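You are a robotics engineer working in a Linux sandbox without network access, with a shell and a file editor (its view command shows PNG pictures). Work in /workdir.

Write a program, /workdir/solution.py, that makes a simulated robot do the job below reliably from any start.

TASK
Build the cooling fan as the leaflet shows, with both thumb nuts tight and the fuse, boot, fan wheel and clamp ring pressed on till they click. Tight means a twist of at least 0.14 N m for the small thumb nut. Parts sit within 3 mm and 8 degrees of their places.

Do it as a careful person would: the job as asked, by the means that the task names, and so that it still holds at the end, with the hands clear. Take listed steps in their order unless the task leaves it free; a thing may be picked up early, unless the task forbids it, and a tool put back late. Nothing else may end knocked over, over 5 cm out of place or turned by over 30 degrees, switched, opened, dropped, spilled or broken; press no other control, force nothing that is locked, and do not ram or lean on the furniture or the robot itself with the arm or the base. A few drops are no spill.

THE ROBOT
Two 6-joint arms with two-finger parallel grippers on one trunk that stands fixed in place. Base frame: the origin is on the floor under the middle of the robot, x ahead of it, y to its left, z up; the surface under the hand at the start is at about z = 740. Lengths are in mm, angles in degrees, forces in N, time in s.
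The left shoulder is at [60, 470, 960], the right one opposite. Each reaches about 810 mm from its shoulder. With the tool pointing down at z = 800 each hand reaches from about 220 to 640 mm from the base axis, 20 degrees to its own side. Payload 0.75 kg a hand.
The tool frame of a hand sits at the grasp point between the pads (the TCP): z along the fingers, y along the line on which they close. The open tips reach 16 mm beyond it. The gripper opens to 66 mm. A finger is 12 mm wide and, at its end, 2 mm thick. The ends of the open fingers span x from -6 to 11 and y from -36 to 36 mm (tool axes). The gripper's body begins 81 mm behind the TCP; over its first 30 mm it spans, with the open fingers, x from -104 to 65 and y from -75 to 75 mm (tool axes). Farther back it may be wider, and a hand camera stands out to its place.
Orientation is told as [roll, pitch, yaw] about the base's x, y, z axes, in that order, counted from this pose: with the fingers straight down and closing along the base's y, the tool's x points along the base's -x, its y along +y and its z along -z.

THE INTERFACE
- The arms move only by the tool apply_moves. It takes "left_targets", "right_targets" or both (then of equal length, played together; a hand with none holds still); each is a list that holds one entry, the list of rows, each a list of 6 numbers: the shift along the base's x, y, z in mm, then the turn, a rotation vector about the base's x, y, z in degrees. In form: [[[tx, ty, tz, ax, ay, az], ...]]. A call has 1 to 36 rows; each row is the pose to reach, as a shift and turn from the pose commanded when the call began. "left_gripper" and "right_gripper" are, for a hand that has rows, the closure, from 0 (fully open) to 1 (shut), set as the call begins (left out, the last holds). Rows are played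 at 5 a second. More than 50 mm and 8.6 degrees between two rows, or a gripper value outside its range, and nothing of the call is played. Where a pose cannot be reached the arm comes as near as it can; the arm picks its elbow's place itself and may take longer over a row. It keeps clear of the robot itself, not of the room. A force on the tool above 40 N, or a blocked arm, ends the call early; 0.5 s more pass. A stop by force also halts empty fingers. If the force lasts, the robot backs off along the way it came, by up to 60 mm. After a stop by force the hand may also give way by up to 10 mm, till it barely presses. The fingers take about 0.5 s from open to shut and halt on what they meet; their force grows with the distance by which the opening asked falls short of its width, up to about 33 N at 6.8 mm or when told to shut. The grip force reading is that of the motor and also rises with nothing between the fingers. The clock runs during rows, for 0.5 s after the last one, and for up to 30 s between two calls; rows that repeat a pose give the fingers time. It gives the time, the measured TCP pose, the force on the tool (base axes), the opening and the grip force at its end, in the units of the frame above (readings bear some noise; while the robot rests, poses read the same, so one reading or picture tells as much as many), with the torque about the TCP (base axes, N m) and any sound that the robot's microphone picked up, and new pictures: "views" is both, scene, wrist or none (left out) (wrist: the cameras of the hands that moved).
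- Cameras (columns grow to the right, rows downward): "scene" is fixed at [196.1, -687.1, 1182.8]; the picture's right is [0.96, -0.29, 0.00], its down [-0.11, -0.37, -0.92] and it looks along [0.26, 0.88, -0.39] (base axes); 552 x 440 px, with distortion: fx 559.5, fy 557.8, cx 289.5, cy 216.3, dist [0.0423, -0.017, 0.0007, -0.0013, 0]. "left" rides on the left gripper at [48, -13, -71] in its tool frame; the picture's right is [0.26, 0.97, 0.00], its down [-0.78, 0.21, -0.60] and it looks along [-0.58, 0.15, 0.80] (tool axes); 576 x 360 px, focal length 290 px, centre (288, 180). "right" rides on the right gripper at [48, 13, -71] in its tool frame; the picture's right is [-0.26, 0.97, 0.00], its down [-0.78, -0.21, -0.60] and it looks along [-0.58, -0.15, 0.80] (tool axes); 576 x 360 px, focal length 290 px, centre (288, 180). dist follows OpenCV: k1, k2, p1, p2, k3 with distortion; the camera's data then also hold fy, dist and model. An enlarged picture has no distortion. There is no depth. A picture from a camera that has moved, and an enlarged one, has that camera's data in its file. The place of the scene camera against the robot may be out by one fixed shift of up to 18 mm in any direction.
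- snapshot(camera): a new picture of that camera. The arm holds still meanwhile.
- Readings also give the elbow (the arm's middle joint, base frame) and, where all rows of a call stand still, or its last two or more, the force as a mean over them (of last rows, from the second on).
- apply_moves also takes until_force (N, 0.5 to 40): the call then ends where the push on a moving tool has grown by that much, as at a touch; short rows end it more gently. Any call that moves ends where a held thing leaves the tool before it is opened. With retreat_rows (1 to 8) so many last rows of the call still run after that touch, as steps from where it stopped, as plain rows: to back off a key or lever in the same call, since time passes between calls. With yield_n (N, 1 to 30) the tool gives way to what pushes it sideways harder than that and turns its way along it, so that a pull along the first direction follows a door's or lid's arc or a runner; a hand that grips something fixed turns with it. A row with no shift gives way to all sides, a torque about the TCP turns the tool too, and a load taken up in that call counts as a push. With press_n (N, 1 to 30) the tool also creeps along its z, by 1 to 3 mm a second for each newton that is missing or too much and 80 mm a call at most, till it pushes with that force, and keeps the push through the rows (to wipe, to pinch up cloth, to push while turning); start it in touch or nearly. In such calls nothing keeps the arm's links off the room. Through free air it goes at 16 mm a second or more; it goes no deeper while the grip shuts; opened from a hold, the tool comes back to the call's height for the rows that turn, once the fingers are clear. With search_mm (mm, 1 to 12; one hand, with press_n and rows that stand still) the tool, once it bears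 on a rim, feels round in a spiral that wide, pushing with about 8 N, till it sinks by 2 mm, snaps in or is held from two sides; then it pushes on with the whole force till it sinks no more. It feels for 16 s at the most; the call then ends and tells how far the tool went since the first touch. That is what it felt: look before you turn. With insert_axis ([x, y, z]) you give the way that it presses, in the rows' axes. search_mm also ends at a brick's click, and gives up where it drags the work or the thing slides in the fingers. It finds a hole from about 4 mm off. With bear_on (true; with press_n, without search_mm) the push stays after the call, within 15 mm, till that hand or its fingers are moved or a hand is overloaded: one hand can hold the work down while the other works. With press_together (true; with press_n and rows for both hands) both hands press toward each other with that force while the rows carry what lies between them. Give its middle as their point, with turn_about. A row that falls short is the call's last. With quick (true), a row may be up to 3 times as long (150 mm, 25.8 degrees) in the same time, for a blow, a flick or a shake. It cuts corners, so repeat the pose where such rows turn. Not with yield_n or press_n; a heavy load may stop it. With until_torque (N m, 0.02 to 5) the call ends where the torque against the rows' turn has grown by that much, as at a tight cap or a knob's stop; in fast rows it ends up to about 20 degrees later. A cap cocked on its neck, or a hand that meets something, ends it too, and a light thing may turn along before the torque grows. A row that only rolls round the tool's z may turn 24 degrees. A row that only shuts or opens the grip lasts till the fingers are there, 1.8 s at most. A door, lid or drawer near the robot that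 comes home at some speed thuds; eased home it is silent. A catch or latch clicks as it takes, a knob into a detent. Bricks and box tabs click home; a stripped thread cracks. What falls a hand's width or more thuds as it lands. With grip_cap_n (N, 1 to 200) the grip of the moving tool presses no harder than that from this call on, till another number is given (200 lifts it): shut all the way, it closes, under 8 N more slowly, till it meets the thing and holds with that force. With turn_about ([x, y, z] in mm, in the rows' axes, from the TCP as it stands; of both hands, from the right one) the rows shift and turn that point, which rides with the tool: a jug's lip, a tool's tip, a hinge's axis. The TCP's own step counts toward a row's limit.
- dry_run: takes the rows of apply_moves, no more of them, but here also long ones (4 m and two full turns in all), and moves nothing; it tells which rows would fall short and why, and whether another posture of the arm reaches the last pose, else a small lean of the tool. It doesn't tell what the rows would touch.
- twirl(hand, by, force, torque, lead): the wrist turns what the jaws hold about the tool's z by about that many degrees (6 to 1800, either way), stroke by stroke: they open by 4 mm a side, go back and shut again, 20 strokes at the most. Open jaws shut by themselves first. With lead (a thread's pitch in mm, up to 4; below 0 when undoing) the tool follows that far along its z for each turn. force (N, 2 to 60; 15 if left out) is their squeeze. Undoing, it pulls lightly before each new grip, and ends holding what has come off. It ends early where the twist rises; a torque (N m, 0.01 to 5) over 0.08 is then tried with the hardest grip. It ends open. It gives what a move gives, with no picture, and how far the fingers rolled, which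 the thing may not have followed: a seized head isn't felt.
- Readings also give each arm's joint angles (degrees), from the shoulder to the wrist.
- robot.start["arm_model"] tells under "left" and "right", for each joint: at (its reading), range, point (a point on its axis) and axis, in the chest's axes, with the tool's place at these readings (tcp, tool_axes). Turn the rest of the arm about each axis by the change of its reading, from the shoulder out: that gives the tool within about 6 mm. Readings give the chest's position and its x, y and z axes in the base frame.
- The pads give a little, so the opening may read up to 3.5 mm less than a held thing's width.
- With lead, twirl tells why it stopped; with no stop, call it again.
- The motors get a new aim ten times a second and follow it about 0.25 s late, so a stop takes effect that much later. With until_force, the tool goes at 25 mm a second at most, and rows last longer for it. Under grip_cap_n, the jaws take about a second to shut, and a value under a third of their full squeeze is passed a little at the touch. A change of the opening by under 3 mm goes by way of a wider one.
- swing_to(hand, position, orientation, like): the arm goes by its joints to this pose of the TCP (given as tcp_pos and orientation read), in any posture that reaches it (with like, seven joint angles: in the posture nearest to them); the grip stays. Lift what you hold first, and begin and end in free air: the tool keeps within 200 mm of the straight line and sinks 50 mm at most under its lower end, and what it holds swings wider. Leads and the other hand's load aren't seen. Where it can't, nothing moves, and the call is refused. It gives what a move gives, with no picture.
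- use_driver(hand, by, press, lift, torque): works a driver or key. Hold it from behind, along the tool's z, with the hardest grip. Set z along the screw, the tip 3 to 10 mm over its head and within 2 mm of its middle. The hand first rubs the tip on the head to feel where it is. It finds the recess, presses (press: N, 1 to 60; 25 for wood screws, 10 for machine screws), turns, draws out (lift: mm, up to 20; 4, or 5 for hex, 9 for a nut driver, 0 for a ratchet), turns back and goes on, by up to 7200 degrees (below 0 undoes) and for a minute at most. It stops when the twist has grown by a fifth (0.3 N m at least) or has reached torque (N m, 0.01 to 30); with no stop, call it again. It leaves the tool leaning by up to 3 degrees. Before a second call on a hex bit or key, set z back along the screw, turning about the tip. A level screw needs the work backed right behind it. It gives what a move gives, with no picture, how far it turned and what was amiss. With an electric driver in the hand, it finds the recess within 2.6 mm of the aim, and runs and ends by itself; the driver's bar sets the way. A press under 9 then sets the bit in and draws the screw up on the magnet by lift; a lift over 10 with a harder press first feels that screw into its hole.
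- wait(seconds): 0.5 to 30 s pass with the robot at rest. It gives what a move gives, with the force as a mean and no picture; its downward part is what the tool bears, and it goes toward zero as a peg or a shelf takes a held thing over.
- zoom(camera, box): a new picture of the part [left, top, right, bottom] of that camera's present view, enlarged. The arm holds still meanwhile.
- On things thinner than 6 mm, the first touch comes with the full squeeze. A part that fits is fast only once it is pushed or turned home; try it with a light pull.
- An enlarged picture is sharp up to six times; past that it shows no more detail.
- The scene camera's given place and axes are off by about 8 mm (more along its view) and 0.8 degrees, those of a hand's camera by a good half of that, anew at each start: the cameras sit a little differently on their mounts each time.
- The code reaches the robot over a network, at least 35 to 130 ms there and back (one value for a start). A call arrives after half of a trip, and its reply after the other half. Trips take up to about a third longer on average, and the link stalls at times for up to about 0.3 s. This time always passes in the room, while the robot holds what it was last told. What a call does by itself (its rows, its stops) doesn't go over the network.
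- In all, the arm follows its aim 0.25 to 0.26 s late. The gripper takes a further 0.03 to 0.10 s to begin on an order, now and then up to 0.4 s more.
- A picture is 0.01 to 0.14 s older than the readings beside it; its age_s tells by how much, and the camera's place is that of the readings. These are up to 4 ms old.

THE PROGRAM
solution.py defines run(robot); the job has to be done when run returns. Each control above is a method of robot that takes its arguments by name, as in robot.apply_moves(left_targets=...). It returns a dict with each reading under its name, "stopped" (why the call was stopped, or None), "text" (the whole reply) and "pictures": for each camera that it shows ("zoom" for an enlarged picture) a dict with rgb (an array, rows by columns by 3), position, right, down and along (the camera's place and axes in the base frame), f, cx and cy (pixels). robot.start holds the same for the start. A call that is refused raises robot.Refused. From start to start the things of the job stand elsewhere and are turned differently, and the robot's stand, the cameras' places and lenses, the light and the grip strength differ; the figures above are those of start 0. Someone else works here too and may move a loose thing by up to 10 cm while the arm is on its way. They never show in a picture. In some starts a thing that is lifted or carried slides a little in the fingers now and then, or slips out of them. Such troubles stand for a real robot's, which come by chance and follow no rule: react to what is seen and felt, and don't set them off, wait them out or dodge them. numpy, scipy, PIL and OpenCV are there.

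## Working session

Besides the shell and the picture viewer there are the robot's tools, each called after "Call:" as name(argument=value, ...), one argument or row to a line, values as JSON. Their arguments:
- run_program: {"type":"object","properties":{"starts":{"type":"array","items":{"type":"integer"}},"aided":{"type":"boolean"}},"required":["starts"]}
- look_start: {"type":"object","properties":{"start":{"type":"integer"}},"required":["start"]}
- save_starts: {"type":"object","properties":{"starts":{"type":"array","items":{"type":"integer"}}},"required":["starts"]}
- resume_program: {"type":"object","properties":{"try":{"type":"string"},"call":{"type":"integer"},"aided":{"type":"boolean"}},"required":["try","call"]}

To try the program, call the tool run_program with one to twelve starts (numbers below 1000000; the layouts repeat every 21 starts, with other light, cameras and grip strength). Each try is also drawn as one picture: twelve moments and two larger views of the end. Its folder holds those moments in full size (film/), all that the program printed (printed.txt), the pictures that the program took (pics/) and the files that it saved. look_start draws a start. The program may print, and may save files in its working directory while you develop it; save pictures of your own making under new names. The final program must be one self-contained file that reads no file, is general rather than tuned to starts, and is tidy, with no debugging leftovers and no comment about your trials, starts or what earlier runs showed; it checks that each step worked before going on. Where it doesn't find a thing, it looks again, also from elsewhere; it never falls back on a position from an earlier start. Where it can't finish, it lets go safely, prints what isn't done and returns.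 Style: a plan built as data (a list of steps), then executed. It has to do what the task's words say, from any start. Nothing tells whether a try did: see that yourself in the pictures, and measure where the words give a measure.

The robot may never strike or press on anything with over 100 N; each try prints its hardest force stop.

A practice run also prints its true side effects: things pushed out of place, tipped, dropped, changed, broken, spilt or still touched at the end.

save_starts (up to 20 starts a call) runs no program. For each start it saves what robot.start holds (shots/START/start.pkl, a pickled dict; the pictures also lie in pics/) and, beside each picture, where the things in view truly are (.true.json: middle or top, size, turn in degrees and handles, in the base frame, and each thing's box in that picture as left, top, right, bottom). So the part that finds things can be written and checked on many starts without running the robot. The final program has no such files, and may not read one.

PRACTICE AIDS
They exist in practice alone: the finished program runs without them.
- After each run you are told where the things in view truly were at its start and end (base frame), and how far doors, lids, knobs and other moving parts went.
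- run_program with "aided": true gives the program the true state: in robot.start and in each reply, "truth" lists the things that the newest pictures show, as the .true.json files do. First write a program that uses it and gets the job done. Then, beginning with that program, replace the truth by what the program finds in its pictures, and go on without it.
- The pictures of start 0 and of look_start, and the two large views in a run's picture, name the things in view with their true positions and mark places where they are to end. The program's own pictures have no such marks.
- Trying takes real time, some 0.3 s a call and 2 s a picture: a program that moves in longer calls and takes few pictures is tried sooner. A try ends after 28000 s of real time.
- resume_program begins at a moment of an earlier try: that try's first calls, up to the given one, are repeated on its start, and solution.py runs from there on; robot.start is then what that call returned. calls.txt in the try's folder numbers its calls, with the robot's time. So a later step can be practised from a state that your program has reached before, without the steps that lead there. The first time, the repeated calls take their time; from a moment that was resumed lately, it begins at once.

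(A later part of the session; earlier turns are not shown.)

```bash
cd /workdir; cat src/10_geom.py src/20_shape.py src/30_parts.py src/35_hand.py
```

```text
import contextlib
import copy
import functools
import itertools
from dataclasses import dataclass, field, replace

import cv2
import numpy as np
from scipy.linalg import block_diag
from scipy.spatial import ConvexHull, cKDTree
from scipy.spatial.transform import Rotation

# ---------------------------------------------------------------------------
# Poses: 4 x 4 matrices, in mm and degrees
# ---------------------------------------------------------------------------

UP = np.array([0.0, 0.0, 1.0])


def unit(v):
    v = np.asarray(v, float)
    return v / (np.linalg.norm(v, axis=-1, keepdims=True) + 1e-12)


def norm(v):
    return float(np.linalg.norm(v))


def wrap(angle, period=360.0):
    return (angle + period / 2) % period - period / 2


def heading(v):
    return float(np.degrees(np.arctan2(v[1], v[0])))


def angle_between(a, b):
    return float(np.degrees(np.arccos(np.clip(unit(a) @ unit(b), -1, 1))))


def shift(x, y=None, z=None):
    pose = np.eye(4)
    pose[:3, 3] = x if y is None else (x, y, z)
    return pose


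def turn(x, y=None, z=None):
    """The pose that turns by a rotation vector."""
    pose = np.eye(4)
    pose[:3, :3] = cv2.Rodrigues(np.radians(np.array(x if y is None else (x, y, z), float)))[0]
    return pose


def rotvec(pose):
    return Rotation.from_matrix(pose[:3, :3]).as_rotvec(degrees=True)


def inv(pose):
    out = np.eye(4)
    out[:3, :3] = pose[:3, :3].T
    out[:3, 3] = -pose[:3, 3] @ pose[:3, :3]
    return out


def apply(pose, points):
    return np.asarray(points, float) @ pose[:3, :3].T + pose[:3, 3]


def placed(pose, position):
    out = pose.copy()
    out[:3, 3] = position
    return out


def nudged(pose, step):
    """The pose shifted by step[:3] and turned about its own origin by step[3:]."""
    return placed(turn(step[3:]) @ pose, pose[:3, 3] + step[:3])


def difference(goal, pose):
    """The step that nudges pose into goal."""
    return np.r_[goal[:3, 3] - pose[:3, 3], rotvec(goal @ inv(pose))]


def swing(a, b):
    """The smallest turn that takes direction a to direction b."""
    axis = np.cross(a, b)
    return turn(unit(axis if norm(axis) > 1e-9 else np.cross(a, [0.6, 0.8, 0.0])) * angle_between(a, b))


def upright(pose, z):
    return shift(*pose[:2, 3], z) @ turn(0, 0, heading(pose[:3, 0]))


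def tilt_of(pose):
    return angle_between(pose[:3, 2], UP)


# ---------------------------------------------------------------------------
# Solid models, built from upright tubes and convex blocks
# ---------------------------------------------------------------------------

@dataclass
class Piece:
    """An edge row is: point, tangent, the two face normals, rounding, length."""
    edges: np.ndarray
    skin: np.ndarray = field(default_factory=lambda: np.zeros((0, 6)))
    colour: str = ""
    tube: tuple = None
    planes: np.ndarray = None
    slack: float = 0.15
    corners: np.ndarray = field(default_factory=lambda: np.zeros((0, 3)))

    def slid(self, pose):
        """The piece after a shift and a turn that keep it upright."""
        turning, edges = pose[:3, :3].T, self.edges
        return replace(self, edges=np.c_[apply(pose, edges[:, :3]), edges[:, 3:12] @ np.kron(np.eye(3), turning), edges[:, 12:]],
                       skin=np.c_[apply(pose, self.skin[:, :3]), self.skin[:, 3:] @ turning],
                       tube=self.tube and (*apply(pose, (*self.tube[:2], 0))[:2], *self.tube[2:]),
                       planes=None if self.planes is None else self.planes @ inv(pose))


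def edge_rows(points, tangents, first, second, rounding, length):
    rows = np.zeros((len(points), 14))
    rows[:, :3], rows[:, 3:6], rows[:, 6:9], rows[:, 9:12] = points, tangents, first, second
    rows[:, 12], rows[:, 13] = rounding, length
    return rows


def spread(a, b, step):
    """Evenly spaced points between a and b, and their spacing."""
    a, b = np.asarray(a, float), np.asarray(b, float)
    count = max(1, int(norm(b - a) / step + 0.37))
    return a + np.multiply.outer((np.arange(count) + 0.5) / count, b - a), norm(b - a) / count


def line(a, b, first=(0, 0, 0), second=(0, 0, 0), rounding=0.0, step=1.0):
    """A straight edge; without face normals it shows from every side."""
    points, length = spread(a, b, step)
    tangent = unit(np.subtract(b, a))
    if np.cross(first, second) @ tangent < 0:
        tangent = -tangent
    return edge_rows(points, tangent, first, second, rounding, length)


def spokes(radius, step):
    count = max(10, int(2 * np.pi * radius / step))
    angles = np.arange(count) * 2 * np.pi / count
    return np.c_[np.cos(angles), np.sin(angles), np.zeros(count)]


def circle(at, radius, z, first, second, rounding, step):
    """A round edge; the face normals are given as (outward, upward)."""
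    out = spokes(radius + rounding, step)
    first, second = (unit(out * n[0] + UP * n[1]) for n in (first, second))
    return edge_rows(out * radius + (*at, z), unit(np.cross(first, second)), first, second,
                     rounding, 2 * np.pi * (radius + rounding) / len(out))


def tube(radius, low, high, colour, at=(0, 0), bore=0.0, mouth=(0, 0), rounding=(0, 0), step=1.0):
    """An upright cylinder; mouth is the bore's chamfer, at the foot and at the top."""
    ends = (*at, low + rounding[0]), (*at, high - rounding[1])
    edges = [line(*ends, rounding=radius, step=step), line(*ends[::-1], rounding=radius, step=step)]
    out = spokes(radius, 3 * step)
    skin = [np.c_[out * radius + (*at, z), out] for z in spread(low, high, 3 * step)[0]]
    for z, side, chamfer, corner in zip((low, high), (-1, 1), mouth, rounding):
        edges.append(circle(at, radius - corner, z - side * corner, (1, 0), (0, side), corner, step))
        if bore:
            edges.append(circle(at, bore + chamfer, z, (-0.01, side), (0, side), 0, step))
        for r in spread(bore + chamfer, radius, 3 * step)[0]:
            out = spokes(r, 3 * step)
            skin.append(np.c_[out * r + (*at, z), out * 0 + UP * side])
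    return Piece(np.vstack(edges), np.vstack(skin), colour, tube=(*at, radius, bore, low, high),
                 slack=0.15 + 0.3 * max(rounding))


def block(xs, ys, zs, colour, rounding=0.0, step=1.0):
    spans, axes = np.sort(np.array([xs, ys, zs], float)), np.eye(3)
    core = spans + (rounding, -rounding)
    edges, skin, planes = [], [], []
    for i, j, k in ((0, 1, 2), (1, 2, 0), (2, 0, 1)):
        for a, b in itertools.product((0, 1), repeat=2):
            foot = axes[j] * core[j, a] + axes[k] * core[k, b]
            edges.append(line(foot + axes[i] * core[i, 0], foot + axes[i] * core[i, 1],
                              axes[j] * (2 * a - 1), axes[k] * (2 * b - 1), rounding, step))
        face = np.array([axes[j] * u + axes[k] * v for u in spread(*spans[j], 3 * step)[0]
                         for v in spread(*spans[k], 3 * step)[0]])
        for a in (0, 1):
            normal = axes[i] * (2 * a - 1)
            planes.append([*normal, -spans[i, a] * (2 * a - 1)])
            skin.append(np.c_[face + axes[i] * spans[i, a], face * 0 + normal])
    return Piece(np.vstack(edges), np.vstack(skin), colour, planes=np.array(planes), slack=0.15 + 0.3 * rounding)


def hull(corners, slack=0.15):
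    """A convex solid that only hides and blocks things."""
    planes = ConvexHull(np.array(corners, float)).equations
    distinct = np.unique(planes.round(3), axis=0, return_index=True)[1]
    return Piece(np.zeros((0, 14)), planes=planes[distinct], slack=slack, corners=np.array(corners, float))


class Shape:
    def __init__(self, *pieces):
        self.pieces = pieces
        self.tubes = np.array([(*p.tube, p.slack) for p in pieces if p.tube]).reshape(-1, 7)
        self.hulls = [p for p in pieces if p.planes is not None]
        self.edges = np.vstack([p.edges for p in pieces])
        skin = np.vstack([p.skin for p in pieces])
        outside = self.distance(skin[:, :3] + 0.3 * skin[:, 3:]) > 0
        self.skin = skin[outside]
        self.colours = np.concatenate([[p.colour] * len(p.skin) for p in pieces])[outside]
        rims = self.edges[:, :3] + unit(self.edges[:, 6:9] + self.edges[:, 9:12]) * self.edges[:, 12:13]
        self.cloud = np.vstack([self.skin[:, :3], rims[::2], *[p.corners for p in pieces]])
        self.middle = (self.cloud.min(0) + self.cloud.max(0)) / 2
        self.radius = np.linalg.norm(self.cloud - self.middle, axis=1).max()

    def distance(self, points):
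        """Roughly how far points lie outside the solid."""
        best = np.full(points.shape[:-1], 1e3)
        for x, y, radius, bore, low, high, _ in self.tubes:
            r, z = np.hypot(points[..., 0] - x, points[..., 1] - y), points[..., 2]
            wall = np.maximum(r - radius, bore - r) if bore else r - radius
            best = np.minimum(best, np.maximum(wall, np.maximum(low - z, z - high)))
        for piece in self.hulls:
            sides = piece.planes[:, :3] @ points.reshape(-1, 3).T + piece.planes[:, 3:]
            best = np.minimum(best, sides.max(0).reshape(best.shape))
        return best

    def hides(self, points, eye):
        """Which points the solid hides from the eye."""
        rays = eye - points + 1e-7
        hidden = np.zeros(len(points), bool)
        if len(self.tubes):
            x, y, radius, bore, low, high, slack = self.tubes.T[:, :, None]
            px, py = points[:, 0] - x, points[:, 1] - y
            a, b, c = rays[:, 0] ** 2 + rays[:, 1] ** 2, px * rays[:, 0] + py * rays[:, 1], px * px + py * py
            root = np.sqrt(np.maximum(b * b - a * (c - (radius - slack) ** 2), 0))
            foot, top = (low + slack - points[:, 2]) / rays[:, 2], (high - slack - points[:, 2]) / rays[:, 2]
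            enter = np.maximum(np.maximum((-b - root) / a, np.minimum(foot, top)), 0)
            leave = np.minimum(np.minimum((-b + root) / a, np.maximum(foot, top)), 1)
            widest = np.maximum(c + enter * (2 * b + a * enter), c + leave * (2 * b + a * leave))
            hidden |= ((enter < leave) & (widest > bore ** 2)).any(0)
        for piece in self.hulls:
            rate = piece.planes[:, :3] @ rays.T + 1e-9
            cross = -(piece.planes[:, :3] @ points.T + piece.planes[:, 3:] + piece.slack) / rate
            enter = np.where(rate < 0, cross, 0).max(0, initial=0)
            hidden |= enter < np.where(rate > 0, cross, 1).min(0, initial=1)
        return hidden

    def outline(self, eye, stride=1):
        """The edges as seen from the eye: points, tangents, lengths, which are contours, which show."""
        edges = self.edges[::stride]
        view = unit(eye - edges[:, :3])
        tangents, first, second = edges[:, 3:6], edges[:, 6:9], edges[:, 9:12]
        front = ((first * view).sum(1) > 0) | ~first.any(1)
        back = (second * view).sum(1) > 0
        contour = front != back
        sideways = unit(np.cross(tangents, view)) * np.where(front, 1, -1)[:, None]
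        points = edges[:, :3] + np.where(contour[:, None], sideways, unit(first + second)) * edges[:, 12:13]
        shows = front | back
        shows[shows] = ~self.hides(points[shows], eye)
        return points, tangents, edges[:, 13] * stride, contour, shows


# ---------------------------------------------------------------------------
# The kit. Its frame has the origin under the middle of the fan's base, on the board
# ---------------------------------------------------------------------------

SIDES = (1, -1)
TABLE = -12.0
AXIS_X, STUD_Y, STUD_TOP = -12.0, 32.0, 85.0
BOARD_X, BOARD_Y = (-147.0, 134.0), (-280.5, 280.5)
ROTOR_HOLDER = (68.5, 122.5)


def marking(at, radius, z):
    """A ring that is drawn on a level face."""
    return Piece(circle(at, radius, z, (-0.01, 1), (0, 1), 0, 1.0))


def base():
    studs = [(AXIS_X, side * STUD_Y) for side in SIDES]
    return Shape(
        block((-65, 65), (-75, 75), (2, 14), "slate", 0.3, step=3),
        block((-42.2, 50.2), (-55.1, 55.1), (12, 18), "cream", step=3),
        block((20, 34), (-11.8, 11.8), (17, 32), "cream", step=2),
        *[tube(2.25, 18, 70, "steel", at, step=1.5) for at in studs],
        *[tube(2.5, 70, STUD_TOP, "steel", at, rounding=(0, 0.8)) for at in studs],
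        *[tube(3.5, 12, 15.5, "steel", (56 * a, 66 * b), step=2) for a in SIDES for b in SIDES])


def board():
    mat = [(x, y, -0.3) for x, y in ((-144.5, -278.2), (132, -278.2), (132, 278.2), (-144.5, 278.2))]
    return Shape(
        block(BOARD_X, BOARD_Y, (TABLE - 0.5, -0.3), "green", 1.5, step=6),
        Piece(np.vstack([line(mat[i - 1], mat[i], step=6) for i in range(4)])),
        *[block((16.5, 87.5), (y - 4, y + 4), (0, 9), "wood", step=2) for y in (186, 236)],
        tube(7.7, 0, 10, "wood", ROTOR_HOLDER, bore=2.8, step=1.5),
        tube(2.4, 0, 12, "wood", (59, -201), step=1.5))


BASE, BOARD = base(), board()


def bracket(colour, legs, bar, boss, cone):
    return Shape(
        *[tube(7.5, 0, legs, colour, (0, side * STUD_Y), bore=2.8, rounding=(0.5, 0.5)) for side in SIDES],
        *[block((-6, 6), (6 * side, 28 * side), bar, colour, 0.8) for side in SIDES],
        tube(9.4, *boss, colour, bore=2.7, mouth=(0, cone), rounding=(0.5, 0.5)))


def stator():
    pieces = [block((-20, 20), (-40, 40), (0, 16), "iron", step=1.5), marking((0, 0), 15.7, 16),
              block((24, 51), (-17, 17), (-6.5, 22.5), "copper", 3, step=1.5),
              block((29, 47), (-18, 18), (22, 24), "cream", step=1.5)]
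    for side in SIDES:
        pieces += [block((19, 46), (18 * side, 29 * side), (0, 16), "iron", step=1.5),
                   block((21, 54), (17.3 * side, 19 * side), (-8, 24), "cream", step=1.5),
                   block((37.6, 38.4), (8.6 * side, 13.4 * side), (24, 31), "brass"),
                   marking((0, side * STUD_Y), 3, 16)]
    return Shape(*pieces)


def blade_points(blade, outward, across):
    """Points on a blade of the fan wheel; outward and across run from 0 to 1."""
    outward, across = (grid.ravel() for grid in np.meshgrid(outward, across))
    angle = np.radians(72 * blade + (4.8 * outward - 34.8) * (1 - across) + (13.9 + 16.1 * outward) * across)
    radius = 9 + 43 * outward
    return np.c_[radius * np.cos(angle), radius * np.sin(angle), 3.1 + 12 * across]


def wheel():
    pieces = [tube(9, 0, 30, "cream", rounding=(0, 0.4)), tube(5.7, 29, 41, "cream", rounding=(0, 0.8))]
    steps = np.linspace(0, 1, 17)
    for blade in range(5):
        rims = blade_points(blade, steps, 0), blade_points(blade, steps, 1), blade_points(blade, 1, steps)
        face = blade_points(blade, steps[1::2], steps[1::2])
        pieces.append(Piece(np.vstack([line(a, b, step=9) for rim in rims for a, b in zip(rim, rim[1:])]),
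                            np.c_[face, face * 0 + UP], "cream"))
        pieces += [hull(blade_points(blade, span, (0, 0.5, 1)), slack=0.25) for span in ((0, 0.4), (0.4, 1))]
    return Shape(*pieces)


def sleeve(radius, height, colour, bore, mouth):
    return Shape(tube(radius, 0, height, colour, bore=bore, mouth=(mouth, mouth), rounding=(0.6, 0.6), step=0.6))


def cap(colour):
    return Shape(block((-5.5, 5.5), (-5.5, 5.5), (0, 17), colour, 1, step=0.6))


@dataclass
class Pinch:
    """A place where the fingers can take a part, coming from one of some azimuths."""
    point: tuple
    width: float
    azimuths: tuple = (0,)
    cost: float = 0.0
    depth: float = 0.0


@dataclass(eq=False)
class Kind:
    """A kind of part. It looks the same in so many spins about its axis, and can lie at these tilts."""
    name: str
    shape: Shape
    spins: int
    tilts: tuple
    pinches: list
    reversible: bool = False

    def flips(self):
        return [np.eye(4), shift(2 * self.shape.middle[2] * UP) @ turn(0, 180, 0)][:1 + self.reversible]

    def twins(self):
        return np.array([flip @ turn(0, 0, 360 * k / self.spins) for flip in self.flips for k in range(self.spins)])

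    def twin(self, pose, like):
        """Of the poses in which the part looks the same, the one that is turned most like another."""
        pose = min((pose @ flip for flip in self.flips), key=lambda twin: angle_between(twin[:3, 2], like[:3, 2]))
        between = pose[:3, :3].T @ like[:3, :3]
        spin = heading((between[0, 0] + between[1, 1], between[1, 0] - between[0, 1]))
        return pose @ turn(0, 0, spin if self.spins == ROUND else spin - wrap(spin, 360 / self.spins))

    def lying(self, spot, yaw, tilt):
        """The pose of the part as it rests with its middle over a spot."""
        pose = turn(0, 0, yaw) @ turn(0, tilt, 0) @ shift(-self.shape.middle)
        return shift(*spot[:2], ground(np.array(spot)) - apply(pose, self.shape.cloud)[:, 2].min()) @ pose

    def grounded(self, pose, bench):
        """What the bench under a loose part tells of its pose."""
        cloud = apply(pose, self.shape.cloud)
        ups = [(turn(0, tilt, 0) @ twin)[2, :3] for tilt in self.tilts for twin in self.twins]
        up = min((pose[:3, :3] @ up for up in ups), key=lambda up: -up[2])
        floor = ground(cloud)
        level = np.ptp(floor) == 0 and bench.distance(np.c_[cloud[:, :2], floor + 4]).min() > 0
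        if level and angle_between(up, UP) < 6 and (self.spins != ROUND or abs(pose[2, 2]) > 0.9):
            middle = shift(apply(pose, self.shape.middle))
            pose = middle @ swing(up, UP) @ inv(middle) @ pose
            return Fit(shift(0, 0, floor[0] - apply(pose, self.shape.cloud)[:, 2].min()) @ pose,
                       information=sureness((99, 99, 0.8), (0.1, 0.1, 99)))
        height = min(cloud[:, 2].min() - TABLE, bench.distance(cloud).min())
        return Fit(shift(0, 0, -height) @ pose, information=sureness((99, 99, 0.8 if level else 1.5), 99))


def ground(points, margin=0.0):
    """The height of the board or the table under some points."""
    x, y = points[..., 0], points[..., 1]
    return np.where((x > BOARD_X[0] - margin) & (x < BOARD_X[1] + margin) & (abs(y) < BOARD_Y[1] + margin), 0.0, TABLE)


def boss_pinches(height):
    return [Pinch((0, 0, height), 18.8, {90 - skew, 90 + skew}, skew / 15) for skew in (0, 10, 20)]


ROUND = 24
CAP_PINCHES = [Pinch((0, 0, 11.5), 11), Pinch((0, 0, 11.5), 14.8, (45,), 2.0), Pinch((0, 0, 11.5), 14.5, (33, 57), 4.0)]
GROMMET = Kind("grommet", sleeve(8, 10, "black", 2.8, 1.0), ROUND, (0, 90), [Pinch((0, 0, 6.5), 16)], True)
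COLLAR = Kind("collar", sleeve(6.4, 8, "white", 2.8, 1.0), ROUND, (0, 90), [Pinch((0, 0, 5.7), 12.8)], True)
RING = Kind("clamp ring", sleeve(9.8, 9, "black", 5.9, 1.0), ROUND, (0, 90), [Pinch((0, 0, 6.2), 19.6)], True)
SILVER = Kind("silver bracket", bracket("steel", 12, (0, 8), (0, 10.5), 3.1), 2, (0, 90, 180), boss_pinches(6.7))
GOLD = Kind("gold bracket", bracket("gold", 18, (10, 18), (10, 21), 0), 2, (0, 90, 180), boss_pinches(16))
FUSE = Kind("fuse", cap("red"), 4, (0, 90, 180), CAP_PINCHES)
BOOT = Kind("boot", cap("blue"), 4, (0, 90, 180), CAP_PINCHES)
WHEEL = Kind("fan wheel", wheel(), 5, (0,), [Pinch((0, 0, 25), 18, range(0, 72, 12))])
STATOR = Kind("stator", stator(), 1, (-11,), [Pinch((26, 0, 21.3), 38, (0, 180))])
ROTOR = Kind("rotor", Shape(tube(15, 10.4, 26.8, "iron", rounding=(0.8, 0.8)), marking((0, 0), 8.9, 26.8),
                            tube(2.4, 0, 82, "steel", rounding=(0.6, 0.6))),
             ROUND, (0, 90), [Pinch((0, 0, 40), 4.8, depth=2), Pinch((0, 0, 70), 4.8, depth=2)])
NUT = Kind("thumb nut", Shape(tube(11, 8.8, 18.7, "brass", bore=2.9, rounding=(0.8, 0.8), step=0.8),
                              tube(6.5, 0, 10, "brass", bore=2.9, mouth=(1.2, 0), rounding=(0.5, 0), step=0.8)),
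           ROUND, (0, 64, 90, 180), [Pinch((0, 0, 14.8), 22)])
KIT = {GROMMET: 2, SILVER: 1, STATOR: 1, ROTOR: 1, COLLAR: 1, GOLD: 1, NUT: 2, FUSE: 1, BOOT: 1, WHEEL: 1, RING: 1}

# ---------------------------------------------------------------------------
# The robot's hand, in the tool frame, and the arm's kinematics
# ---------------------------------------------------------------------------

FULL_WIDTH = 66.0
FINGERTIP = np.array([3.5, 0.0, 15.8])
PADS = shift(3.5, 0.0, 13.0)
INNER_SLOPE = 0.1
TOOL_DOWN = turn(0, 180, 0)


def finger_section(width, side, back):
    """The four corners of a finger, so many mm behind its tip."""
    xs = -1.5 - 0.36 * back, 8.55 + 0.195 * back
    ys = width / 2 + INNER_SLOPE * back, width / 2 + min(1.4 + 0.453 * back, 21 + INNER_SLOPE * back)
    return np.array([(xs[i], side * ys[j], FINGERTIP[2] - back) for i, j in ((0, 0), (1, 0), (1, 1), (0, 1))])


def finger(width, side):
    tip, middle, root = (finger_section(width, side, back) for back in (0, 42, 55))
    faces = [unit(np.cross(middle[i] - tip[i], middle[(i + 1) % 4] - tip[i])) * side for i in range(4)]
    window = np.array([2.3, side * (width / 2 + INNER_SLOPE * 17.7), FINGERTIP[2] - 17.7])
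    edges = [line(tip[i], middle[i], faces[i - 1], faces[i]) for i in range(4)]
    edges += [line(tip[i], tip[i + 1], faces[i], UP) for i in (0, 2)]
    edges += [line(window, window + 24 * np.array([slope, side * INNER_SLOPE, -1]), faces[0], faces[0] + (0.01, 0, 0))
              for slope in (-0.36, 0.195)]
    return replace(hull([*tip, *root], slack=0.2), edges=np.vstack(edges))


def knuckle(width, side):
    profile = (-20, -39), (19, -39), (27, -46), (30, -52), (29, -61), (24, -81), (-18, -81), (-26, -58)
    return hull([(x, y, z) for x, z in profile for y in finger_section(width, side, FINGERTIP[2] - z)[1:3, 1]])


def box_hull(xs, ys, zs):
    return hull(list(itertools.product(xs, ys, zs)))


@functools.lru_cache(maxsize=256)
def fingers(width):
    return Shape(*[make(width, side) for make in (finger, knuckle) for side in SIDES])


@functools.lru_cache(maxsize=256)
def hand_shape(width, side):
    return Shape(
        *fingers(width).pieces,
        box_hull((-16, 22), (-76, 76), (-112, -78)),
        box_hull((20, 66), (-24 * side, -2 * side), (-94, -65)),
        box_hull((-105, -25), (-24, 24), (-150, -98)),
        box_hull((-34, 34), (-36, 36), (-230, -90)))


# Balls (x, y, z, radius) that enclose the hand.
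HAND_BALLS = np.array([(3, 28, -2, 25), (3, -28, -2, 25), (2, 35, -45, 38), (2, -35, -45, 38), (3, 48, -95, 40),
                       (3, -48, -95, 40), (45, 0, -80, 36), (-68, 0, -124, 50), (0, 0, -140, 52), (0, 0, -200, 55)], float)

UPPER_ARM, ELBOW_OFFSET, FOREARM, HAND_LENGTH = 305.85, 11.227, 300.0, 199.65


def forward(joints):
    """The tool's pose as seen from the shoulder."""
    waist, shoulder, elbow, roll, pitch, twist = joints
    return (turn(0, 0, waist) @ turn(0, shoulder + ELBOW_OFFSET, 0) @ shift(0, 0, UPPER_ARM)
            @ turn(0, elbow - ELBOW_OFFSET, 0) @ shift(0, 0, FOREARM)
            @ turn(0, 0, roll) @ turn(0, pitch, 0) @ turn(0, 0, twist) @ shift(0, 0, HAND_LENGTH))


def inverse(poses):
    """The joint angles for tool poses seen from the shoulder; the elbow comes out straight where they are too far."""
    x, y, z = np.moveaxis(poses[..., :3, 3] - HAND_LENGTH * poses[..., :3, 2], -1, 0)
    bend = np.arccos(np.clip((x * x + y * y + z * z - UPPER_ARM ** 2 - FOREARM ** 2) / (2 * UPPER_ARM * FOREARM), -1, 1))
    waist = np.arctan2(y, x)
    lean = np.arctan2(np.hypot(x, y), z) - np.arctan2(FOREARM * np.sin(bend), UPPER_ARM + FOREARM * np.cos(bend))
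    forearm = Rotation.from_euler("ZY", np.stack([waist, lean + bend], -1)).as_matrix()
    wrist = np.swapaxes(forearm, -1, -2) @ poses[..., :3, :3]
    angles = [waist, lean, bend, np.arctan2(wrist[..., 1, 2], wrist[..., 0, 2]),
              np.arccos(np.clip(wrist[..., 2, 2], -1, 1)), np.arctan2(wrist[..., 2, 1], -wrist[..., 2, 0])]
    return np.degrees(np.stack(angles, -1)) + (0, -ELBOW_OFFSET, ELBOW_OFFSET, 0, 0, 0)


def joint_rates(joints, point):
    """How a pose that rides with the tool shifts and turns, per degree of each joint."""
    here = forward(joints) @ point
    return np.array([difference(forward(joints + step) @ point, here) for step in 0.01 * np.eye(6)]).T / 0.01
```

```bash
cd /workdir; cat src/40_vision.py src/50_arm.py
```

```text
# ---------------------------------------------------------------------------
# Fitting the models to the edges in pictures
# ---------------------------------------------------------------------------

BLACK_LEVEL = 45.0


class Picture:
    """A picture, with the pose of its camera and the solids that may hide things in it."""

    def __init__(self, raw, camera, screens=()):
        self.rgb = np.ascontiguousarray(raw["rgb"], np.uint8)
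        self.focal = float(raw["f"])
        self.centre = np.array([raw["cx"], raw["cy"]], float) - 0.5
        self.size = np.array(self.rgb.shape[1::-1])
        self.camera = camera
        self.screens = list(screens)
        self.smooth = cv2.GaussianBlur(self.rgb.astype(np.float32), (0, 0), 0.8)
        self.fields = {}

    @property
    def eye(self):
        return self.camera[:3, 3]

    def project(self, points):
        local = apply(inv(self.camera), points)
        return local[..., :2] / np.maximum(local[..., 2:], 1e-3) * self.focal + self.centre

    def scale(self, point):
        """Pixels per mm at a point."""
        return self.focal / max((point - self.eye) @ self.camera[:3, 2], 20.0)

    def rays(self, pixels):
        flat = (np.asarray(pixels, float) - self.centre) / self.focal
        return flat @ self.camera[:3, :2].T + self.camera[:3, 2]

    def on_level(self, pixels, z):
        rays = self.rays(pixels)
        return self.eye + rays * (z - self.eye[2]) / np.minimum(rays[..., 2:], -1e-3)

    def holds(self, pixels, margin=3):
        return ((pixels > margin) & (pixels < self.size - 1 - margin)).all(-1)

    def shows(self, points, screens=()):
        """Which points are in the picture and behind no screen."""
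        shows = self.holds(self.project(points))
        for shape, pose in [*self.screens, *screens]:
            back = inv(pose)
            shows[shows] = ~shape.hides(apply(back, points[shows]), apply(back, self.eye))
        return shows

    def colours(self, points):
        pixels = np.clip(self.project(points).round().astype(int), 0, self.size - 1)
        return self.rgb[pixels[:, 1], pixels[:, 0]].astype(float)

    def edge_field(self, shrink):
        """Edge strength times the doubled and fourfold edge direction, in a shrunk copy."""
        if shrink not in self.fields:
            small = cv2.resize(self.smooth, None, fx=1 / shrink, fy=1 / shrink, interpolation=cv2.INTER_AREA)
            small = 100 * np.log(small + BLACK_LEVEL)
            small = small - 0.7 * cv2.GaussianBlur(small, (0, 0), 2.5)
            gx, gy = (cv2.Scharr(small, cv2.CV_32F, *order) / 32 for order in ((1, 0), (0, 1)))
            cos, sin = (gx * gx - gy * gy).sum(2), (2 * gx * gy).sum(2)
            power = np.hypot(cos, sin) + 1e-6
            strength = power / (power + max(1.5, 8 * np.percentile(power[::3, ::3], 40)))
            cos, sin = cos / power, sin / power
            layers = np.dstack([cos, sin, 0.6 * (cos * cos - sin * sin), 1.2 * cos * sin]) * strength[..., None]
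            self.fields[shrink] = cv2.GaussianBlur(layers.astype(np.float32), (0, 0), 0.9)
        return self.fields[shrink]


@dataclass
class Trace:
    """The visible edge points of a model in one picture."""
    index: np.ndarray
    points: np.ndarray
    pixels: np.ndarray
    normals: np.ndarray
    spans: np.ndarray
    contour: np.ndarray
    share: float


def trace(shape, pose, picture, screens=(), stride=1, screened=True):
    points, tangents, lengths, contour, shows = shape.outline(apply(inv(pose), picture.eye), stride)
    whole = max(lengths[shows].sum(), 1e-6)
    if screened:
        shows[shows] = picture.shows(apply(pose, points[shows]), screens)
    points, steps = points[shows], tangents[shows] * lengths[shows, None]
    pixels = picture.project(apply(pose, points))
    along = (picture.project(apply(pose, points + 0.1 * steps)) - pixels) * 10
    return Trace(np.flatnonzero(shows), points, pixels, unit(along[:, ::-1] * (1, -1)),
                 np.linalg.norm(along, axis=1), contour[shows], lengths[shows].sum() / whole)


def edges_near(picture, drawn, reach, keep=4):
    """For each traced point, the offsets and strengths of the clearest edges along its normal."""
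    offsets = np.arange(-reach - 2, reach + 3, dtype=np.float32)
    along = drawn.normals[:, ::-1] * (1, -1) * np.clip(drawn.spans, 2, 12)[:, None]
    grid = (drawn.pixels[None, :, None] + drawn.normals[None, :, None] * offsets[:, None]
            + along[None, :, None] * np.linspace(-0.4, 0.4, 5)[:, None, None, None]).astype(np.float32)
    strips = cv2.remap(picture.smooth, grid.reshape(-1, len(offsets), 2), None, cv2.INTER_LINEAR,
                       borderMode=cv2.BORDER_REPLICATE).reshape(5, -1, len(offsets), 3)
    profile = strips.mean(0)
    slope = np.linalg.norm(profile[:, 2:] - profile[:, :-2], axis=2) / 2
    before, peak, after = slope[:, :-2], slope[:, 1:-1], slope[:, 2:]
    gain = 100 / (profile[:, 2:-2].mean(2) + BLACK_LEVEL)
    contrast = peak * gain
    skew = gain * np.linalg.norm(strips[4] - strips[0], axis=2)[:, 2:-2] / (0.8 * np.linalg.norm(along, axis=1)[:, None] + 1e-6)
    floor = max(1.6, 3.0 * np.percentile(contrast, 25)) if reach > 5 else 2.0
    strength = np.where((peak >= before) & (peak > after), contrast ** 2 / (contrast ** 2 + floor ** 2 + 3 * skew ** 2), 0)
    strength *= (contrast / (contrast.max(1, keepdims=True) + 1e-6)) ** 0.3
    where = offsets[2:-2] + np.clip(0.5 * (after - before) / np.maximum(2 * peak - before - after, 1e-6), -1, 1)
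    best = np.argsort(-strength, axis=1)[:, :keep]
    return np.take_along_axis(where, best, 1), np.take_along_axis(strength, best, 1)


def pixel_rates(picture, pose, drawn):
    """How far each traced point has moved along its normal, and its rate for a nudge of the pose."""
    points = apply(pose, drawn.points)
    local = apply(inv(picture.camera), points)
    flat = local[:, :2] / local[:, 2:]
    pull = np.c_[drawn.normals, -(drawn.normals * flat).sum(1)] * picture.focal / local[:, 2:] @ picture.camera[:3, :3].T
    moved = ((flat * picture.focal + picture.centre - drawn.pixels) * drawn.normals).sum(1)
    return moved, np.c_[pull, np.radians(np.cross(points - pose[:3, 3], pull))]


def sureness(mm, degrees, axes=None):
    """The information matrix of a pose that is known to within so many mm and degrees."""
    information = np.diag(1 / np.r_[np.ones(3) * mm, np.ones(3) * degrees] ** 2)
    if axes is None:
        return information
    both = np.kron(np.eye(2), axes[:3, :3])
    return both @ information @ both.T


@dataclass
class Fit:
    """A fitted pose: score is the share of the visible edges that were found, share that of the edges in view."""
    pose: np.ndarray
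    score: float = 0.0
    share: float = 0.0
    information: np.ndarray = None
    grown: float = 0.0


def best_fit(fits):
    return max(fits, key=lambda fit: fit.score, default=Fit(np.eye(4)))


def loosened(information, mm, degrees):
    return np.linalg.inv(np.linalg.inv(information) + np.linalg.inv(sureness(mm, degrees)))


def fused(first, second):
    information = first.information + second.information
    step = np.linalg.solve(information, second.information @ difference(second.pose, first.pose))
    return replace(first, pose=nudged(first.pose, step), information=information)


def refine(shape, pose, pictures, prior, slop=2.0, screens=(), anchor=None, stride=1, size_doubt=1e-4):
    """Pull the model onto the edges within about slop mm; prior tells how well anchor is known.

    In each picture the thing may seem larger or smaller than it is, by about the share size_doubt.
    """
    anchor = pose if anchor is None else anchor
    fit, grown = Fit(pose, information=prior), np.zeros(len(pictures))
    for blur in (slop, max(slop / 3, 0.25), 0.12):
        views = []
        for picture, which in zip(pictures, np.eye(len(pictures))):
            drawn = trace(shape, pose, picture, screens, stride)
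            if len(drawn.points) >= 6:
                scale = picture.scale(apply(pose, drawn.points.mean(0)))
                outward = drawn.pixels - picture.project(apply(pose, shape.middle))
                drawn.pixels = drawn.pixels + outward * (grown @ which)
                views.append((picture, drawn, scale, np.outer((outward * drawn.normals).sum(1), which),
                              *edges_near(picture, drawn, int(np.clip(2 * blur * scale, 4, 48)))))
        if not views:
            return Fit(pose, information=prior)
        for ease in (0.8, 0.6, 0.45, 0.33, 0.25):
            information = block_diag(prior, np.eye(len(grown)) / size_doubt ** 2)
            pull = np.r_[prior @ difference(anchor, pose), -grown / size_doubt ** 2]
            found = total = 1e-9
            for picture, drawn, scale, growth, where, strength in views:
                moved, rates = pixel_rates(picture, pose, drawn)
                rates, noise = np.c_[rates, growth], np.hypot(0.6, 0.1 * scale)
                misses = where - (moved + growth @ grown)[:, None]
                odds = strength ** 2 * np.exp(-0.5 * misses ** 2 / (noise ** 2 + (blur * ease * scale) ** 2))
                worth = np.minimum(drawn.spans / 6, 1) * np.where(drawn.contour, 1, 0.5)
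                weights = worth * odds.sum(1) / (odds.sum(1) + 0.15) / noise ** 2
                information += (rates.T * weights) @ rates
                pull += (rates.T * weights) @ ((odds * misses).sum(1) / (odds.sum(1) + 1e-9))
                found += worth @ (strength * np.exp(-0.5 * (misses / np.hypot(1.0, 0.25 * scale)) ** 2)).max(1)
                total += worth.sum()
            step = np.linalg.solve(information, pull)
            pose, grown = nudged(pose, step[:6]), grown + step[6:]
        fit = Fit(pose, found / max(total, 2.0), max(view[1].share for view in views),
                  np.linalg.inv(np.linalg.inv(information)[:6, :6]), grown[np.argmax(abs(grown))])
    return fit


def slide(shape, poses, picture, reach, grain, screens=(), stride=1, screened=True):
    """Slide each pose across the picture by up to reach mm to where its edges match best.

    The match is made at about grain mm a pixel. Gives (match, pose) pairs, the best first.
    """
    results = []
    scale = picture.scale(poses[0][:3, 3])
    shrink = 2 ** (max(0, round(2 * np.log2(scale * grain))) / 2)
    layers = picture.edge_field(shrink)
    margin = int(reach * scale / shrink) + 2
    for pose in poses:
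        drawn = trace(shape, pose, picture, screens, stride, screened)
        near = picture.holds(drawn.pixels, -margin * shrink)
        if near.sum() < 6:
            continue
        cells = ((drawn.pixels[near] + 0.5) / shrink).astype(int)
        low, high = cells.min(0), cells.max(0) + 1
        angle = 2 * np.arctan2(drawn.normals[near, 1], drawn.normals[near, 0])
        worth = (drawn.spans * np.where(drawn.contour, 1, 0.6))[near]
        stamp = np.zeros((*(high - low)[::-1], 4), np.float32)
        np.add.at(stamp, tuple((cells - low).T[::-1]),
                  np.c_[np.cos(angle), np.sin(angle), np.cos(2 * angle), np.sin(2 * angle)] * worth[:, None] / worth.sum())
        window = cv2.warpAffine(layers, np.c_[np.eye(2), margin - low], tuple(map(int, high - low + 2 * margin)),
                                flags=cv2.INTER_NEAREST)
        _, match, _, best = cv2.minMaxLoc(cv2.matchTemplate(window, stamp, cv2.TM_CCORR))
        step = (np.array(best) - margin) * shrink / picture.scale(apply(pose, drawn.points[near].mean(0)))
        results.append((match, shift(picture.camera[:3, :2] @ step) @ pose))
    return sorted(results, key=lambda result: -result[0])


# ---------------------------------------------------------------------------
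# An arm: its sag and friction, the error of its readings, its camera
# ---------------------------------------------------------------------------

JOINT_LOW = np.array([-110, -45, 27, -165, 8, -172])
JOINT_HIGH = np.array([110, 70, 160, 165, 120, 172])
USUAL_FRICTION = np.array([0.16, 0.8, 0.42, 0.2, 0.25, 0.25])
USUAL_SAG = np.array([0, 1.1, 0.5, 0, 0, 0])
STIFFNESS = np.array([1.15, 3.1, 4.0, 1.2, 1.6, 0.13])
SIDEWAYS = np.array([1, 1, 0.3, 0.25, 0.25, 0.25])

# The error of the readings: joint offsets, shoulder shift, flex, tool offset, and a rest that holds only nearby.
OFFSETS, STAND, FLEX, TOOL, NEARBY = slice(0, 6), slice(6, 9), 9, slice(10, 16), slice(16, 22)
ERROR_SPREAD = np.r_[1, 0.8, 1.5, 2.5, 2.5, 2.5, 12, 12, 6, 0.8, [0.5] * 3, [0.3] * 3, [0.7] * 3, [0.2] * 3]


class Trouble(Exception):
    """Something didn't go as planned."""


class Stopped(Trouble):
    """The robot cut a move short."""


def joint_margin(joints):
    """How many degrees the joints are inside their working range."""
    return np.minimum(joints - JOINT_LOW, JOINT_HIGH - joints).min(-1)


def leaning(azimuth, lean):
    """The tool's axes with the fingers leaning from straight down toward an azimuth, closing across it."""
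    return turn(0, 0, azimuth) @ turn(0, -lean, 0) @ TOOL_DOWN


def outreach(joints):
    """How far the wrist is out, from -1 at the shoulder to 0 at the usual working distance."""
    upper, lower = np.radians(joints[..., 1] + ELBOW_OFFSET), np.radians(joints[..., 1] + joints[..., 2])
    return (UPPER_ARM * np.sin(upper) + FOREARM * np.sin(lower)) / 520 - 1


def carried(offset):
    """Turns the nudge of a pose into that of a pose which rides with it, so far off."""
    matrix = np.eye(6)
    matrix[:3, 3:] = np.radians(np.cross(np.eye(3), offset)).T
    return matrix


def line_to(start, goal, stride, ease=True):
    """Poses along the straight way, about stride mm apart and closer toward the end."""
    step = difference(goal, start)
    count = int(np.ceil(max(norm(step[:3]), 5 * norm(step[3:]), 0.1) / stride * (1.5 if ease else 1)))
    return [nudged(start, step * (1 - (1 - k / count) ** (1.5 if ease else 1))) for k in range(1, count + 1)]


class Arm:
    def __init__(self, robot, name):
        side = 1 if name == "left" else -1
        self.robot, self.name, self.side = robot, name, side
        self.stand = shift(60, 470 * side, 960)
        self.shoulder = self.stand
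        self.mount = placed(turn(0, 0, -90 - 14.8 * side) @ turn(36.63, 0, 0) @ turn(0, 0, 180), (48, -13 * side, -71))
        self.error, self.doubt = np.zeros(22), np.diag(ERROR_SPREAD ** 2.0)
        self.friction, self.slack = USUAL_FRICTION, np.zeros(6)
        self.way = 0.0
        self.other = self.part = self.held = None
        self.lens = Picture(robot.start["pictures"][name], self.mount)
        self.read(robot.start)
        self.ordered = self.joints - USUAL_SAG
        self.order_is_known = False

    def read(self, reply):
        pose = shift(reply[f"{self.name}_tcp_pos"])
        pose[:3, :3] = Rotation.from_euler("xyz", reply[f"{self.name}_orientation"], degrees=True).as_matrix()
        self.joints = inverse(inv(self.stand) @ pose @ TOOL_DOWN)
        self.width = float(reply[f"{self.name}_gripper_width"])
        self.force = np.array(reply[f"{self.name}_wrist_force"], float)
        self.torque = np.array(reply[f"{self.name}_torque"], float)
        self.reply = reply

    def hear(self, reply):
        self.read(reply)
        self.other.read(reply)

    # Where the hand truly is

    def pose_at(self, joints, error=None):
        error = self.error if error is None else error
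        true = joints + error[OFFSETS] + np.eye(6)[1] * error[FLEX] * outreach(joints)
        return nudged(shift(error[STAND]) @ self.shoulder @ forward(true) @ nudged(np.eye(4), error[TOOL]), error[NEARBY])

    def joints_for(self, poses):
        poses, nearby = np.array(poses), self.error[NEARBY]
        poses[..., :3, 3] -= nearby[:3]
        poses[..., :3, :3] = turn(-nearby[3:])[:3, :3] @ poses[..., :3, :3]
        true = inverse(inv(shift(self.error[STAND]) @ self.shoulder) @ poses @ inv(nudged(np.eye(4), self.error[TOOL])))
        joints = true - self.error[OFFSETS]
        joints[..., 1] -= self.error[FLEX] * outreach(joints)
        return joints

    @property
    def pose(self):
        return self.pose_at(self.joints)

    def shape(self, width=None):
        return hand_shape(round(self.width if width is None else width, 1), self.side)

    def balls(self, joints=None):
        """Balls (x, y, z, radius) that enclose the hand, the forearm and the load."""
        joints = self.joints if joints is None else joints
        pose = self.pose_at(joints)
        upper = self.shoulder @ turn(0, 0, joints[0]) @ turn(0, joints[1] + ELBOW_OFFSET, 0)
        forearm = np.linspace(apply(pose, -HAND_LENGTH * UP), apply(upper, UPPER_ARM * UP), 6)[1:]
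        balls = [np.c_[apply(pose, HAND_BALLS[:, :3]), HAND_BALLS[:, 3]], np.c_[forearm, [52] * 5]]
        if self.part:
            balls.append([*apply(pose @ self.held, self.part.shape.middle), self.part.shape.radius])
        return np.vstack(balls)

    def error_rates(self):
        here = self.pose
        return np.array([difference(self.pose_at(self.joints, self.error + step), here)
                         for step in 0.01 * np.eye(len(self.error))]).T / 0.01

    def pose_doubt(self):
        rates = self.error_rates()
        return rates @ self.doubt @ rates.T

    def learn(self, seen, noise):
        """Take in that the hand was seen at a pose, with that covariance."""
        before = self.error
        for _ in range(2):
            rates = self.error_rates()
            gain = self.doubt @ rates.T @ np.linalg.inv(rates @ self.doubt @ rates.T + noise)
            self.error = before + gain @ (difference(seen, self.pose) + rates @ (self.error - before))
        self.doubt = self.doubt - gain @ rates @ self.doubt
        self.doubt = (self.doubt + self.doubt.T) / 2

    def forget(self, travel):
        self.way += travel
        keep = np.ones(len(self.error))
        keep[NEARBY] = np.exp(-travel / 150)
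        self.error = self.error * keep
        self.doubt = self.doubt * np.outer(keep, keep) + np.diag((1 - keep ** 2 + 3e-7 * travel) * ERROR_SPREAD ** 2)

    # Seeing

    def screens(self, camera):
        return [(fingers(round(self.width, 1)), camera @ inv(self.mount)), (self.other.shape(), self.other.pose)]

    def picture(self, raw):
        return Picture(raw, self.pose @ self.mount, self.screens(self.pose @ self.mount))

    def snapshot(self):
        self.way = 0.0
        return self.picture(self.robot.snapshot(camera=self.name)["pictures"][self.name])

    def view_from(self, pose, width):
        """What the camera would take in from a pose of the hand."""
        view = copy.copy(self.lens)
        view.camera, view.screens = pose @ self.mount, [(fingers(round(width, 1)), pose)]
        return view

    def zoom(self, points, margin):
        """An enlarged picture of some points, with a margin in mm."""
        view = self.view_from(self.pose, self.width)
        pixels = np.clip(view.project(points), 0, view.size)
        wanted = np.ptp(pixels, axis=0) + 2 * margin * view.scale(np.mean(points, 0))
        size = view.size * np.clip(np.ceil(72 * max(wanted / view.size)), 12, 60) / 72
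        corner = np.clip((pixels.min(0) + pixels.max(0) - size) / 2, 0, view.size - size).round()
        box = np.r_[corner, corner + size].round().astype(int).tolist()
        return self.picture(self.robot.zoom(camera=self.name, box=box)["pictures"]["zoom"])

    def find_mount(self, raws):
        """See from the open fingers in some pictures how the camera sits on the hand."""
        shape, steps = fingers(round(self.width, 1)), []
        for picture in (Picture(raw, self.mount) for raw in raws):
            starts = slide(shape, [shift(self.mount[:3, 2] * depth) for depth in range(-18, 19, 3)], picture, 10, 0.8)
            fit = best_fit(refine(shape, pose, [picture], sureness(4, 0.3), 1.5, anchor=np.eye(4)) for _, pose in starts[:2])
            steps.append((*difference(fit.pose, np.eye(4)), fit.score ** 12))
        steps = np.array(steps)
        self.mount = inv(nudged(np.eye(4), np.average(steps[:, :6], 0, steps[:, 6] + 1e-30))) @ self.mount

    # Moving

    def send(self, orders, width=None, **options):
        """Order a row of joint angles, and an opening."""
        if width is not None:
            options[f"{self.name}_gripper"] = float(np.clip(1 - width / FULL_WIDTH, 0, 1))
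        rows, last = [], self.ordered
        for order in np.clip(orders, JOINT_LOW - 5, JOINT_HIGH + 3):
            step = difference(forward(order), forward(last))
            count = int(max(norm(step[:3]) / 46, norm(step[3:]) / 8.2) / (3 if options.get("quick") else 1)) + 1
            rows += list(np.linspace(last, order, count + 1)[1:])
            last = order
        for first in range(0, len(rows), 36):
            origin, before, batch = forward(self.ordered), forward(self.joints), rows[first:first + 36]
            options[f"{self.name}_targets"] = [[difference(forward(row), origin).tolist() for row in batch]]
            self.hear(self.robot.apply_moves(**options))
            self.ordered = batch[-1]
            self.forget(norm(difference(forward(self.joints), before) * (1, 1, 1, 3, 3, 3)) + 1)
            if self.reply["stopped"] or "out of reach" in self.reply["text"]:
                self.ordered, self.slack, self.order_is_known = self.joints, np.zeros(6), False
                raise Stopped(f"the {self.name} arm was stopped: {self.reply['stopped'] or 'out of reach'}")

    def strain(self, point, force, torque=(0, 0, 0)):
        """By how much the orders must lead for a frame on the tool to push and twist like this."""
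        rates = np.kron(np.eye(2), self.shoulder[:3, :3]) @ joint_rates(self.joints, point)
        return np.r_[np.degrees(force) / 1000, torque] @ rates / STIFFNESS

    def follow(self, path, width=None, touching=False, strain=0.0, **options):
        """Lead the joints along a path, with each order ahead of its joint by the friction."""
        start, last, slack, orders = self.joints, self.joints, self.slack, []
        lag = self.ordered - self.joints - self.slack
        for joints in np.array(path) + strain:
            slack, way = np.clip(slack, -1.35 * self.friction, 1.35 * self.friction), np.sign(joints - last)
            slack += way * np.maximum(self.friction - way * slack, 0) * np.clip(abs(joints - last) / 0.08, 0, 0.9)
            orders.append(joints + lag + slack - USUAL_SAG * (outreach(joints) - outreach(start)))
            last = joints
        self.send(orders, width, **options)
        self.slack = slack + last - self.joints
        if not touching:
            self.slack = np.clip(np.where(abs(self.joints - start) > 0.3, slack, self.slack), -self.friction, self.friction)

    def trace(self, poses, width=None, touching=False, **options):
        self.follow(self.joints_for(poses), width, touching, **options)

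    def glide(self, goal, stride=12.0, width=None, touching=False):
        self.trace(line_to(self.pose, goal, stride), width, touching)

    def edge_toward(self, goal, point, weights, touching=False, push=0.0):
        """One fine step of a frame that rides with the tool. Joints move only where that is worth their friction."""
        miss = difference(goal, self.pose @ point) * weights
        rates = np.kron(np.eye(2), self.shoulder[:3, :3]) @ joint_rates(self.joints, point) * np.c_[weights]
        slack, steps = np.clip(self.slack, -self.friction, self.friction), []
        for moving in itertools.product((0, 1), repeat=6):
            used = rates * moving
            step = np.linalg.solve(used.T @ used + 0.02 * np.eye(6), used.T @ miss)
            scatter = (0.02 + 0.1 * abs(np.sign(step) * self.friction - slack)) * np.linalg.norm(used, axis=0)
            steps.append((norm(miss - used @ step) ** 2 + norm(scatter) ** 2, step))
        self.follow([self.joints + min(steps[1:], key=lambda entry: entry[0])[1]], None, touching, self.strain(point, -push * UP))

    def settle(self, goal, point, within, tries=4, weights=SIDEWAYS):
        """Bring a frame that rides with the tool to the goal. Gives the weighted miss."""
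        for attempt in range(tries + 1):
            miss = norm(difference(goal, self.pose @ point) * weights)
            if miss < within or attempt == tries:
                return miss
            self.edge_toward(goal, point, weights)

    def grip(self, width, rows=1, **options):
        """Set the opening and leave the orders as they are."""
        start = self.joints
        self.send([self.ordered] * rows, width, **options)
        self.slack = self.slack + start - self.joints

    def swing_to(self, joints):
        """Go through free air to joint angles, by a move that also fixes what is ordered."""
        pose = self.stand @ forward(joints)
        orientation = Rotation.from_matrix((pose @ TOOL_DOWN)[:3, :3]).as_euler("xyz", degrees=True)
        self.hear(self.robot.swing_to(hand=self.name, position=pose[:3, 3].tolist(), orientation=orientation.tolist(),
                                      like=self.reply[f"{self.name}_joint angles"]))
        self.ordered, self.order_is_known = joints, True
        self.slack = np.clip(joints + USUAL_SAG * (1 + outreach(joints)) - self.joints, -self.friction, self.friction)
        self.forget(100)

    def feel_friction(self):
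        """Rock all joints to and fro and see how far they trail."""
        middle, lags = self.ordered, []
        for way in (1, -1, 1, -1, 1):
            self.send(np.linspace(self.ordered, middle + way * (USUAL_FRICTION + 0.9), 4)[1:])
            lags.append(way * (self.ordered - self.joints))
        self.friction = np.clip(0.7 * np.mean(lags[1:], 0) + 0.3 * USUAL_FRICTION, 0.5 * USUAL_FRICTION, 2 * USUAL_FRICTION)
        self.slack = self.friction.copy()
```

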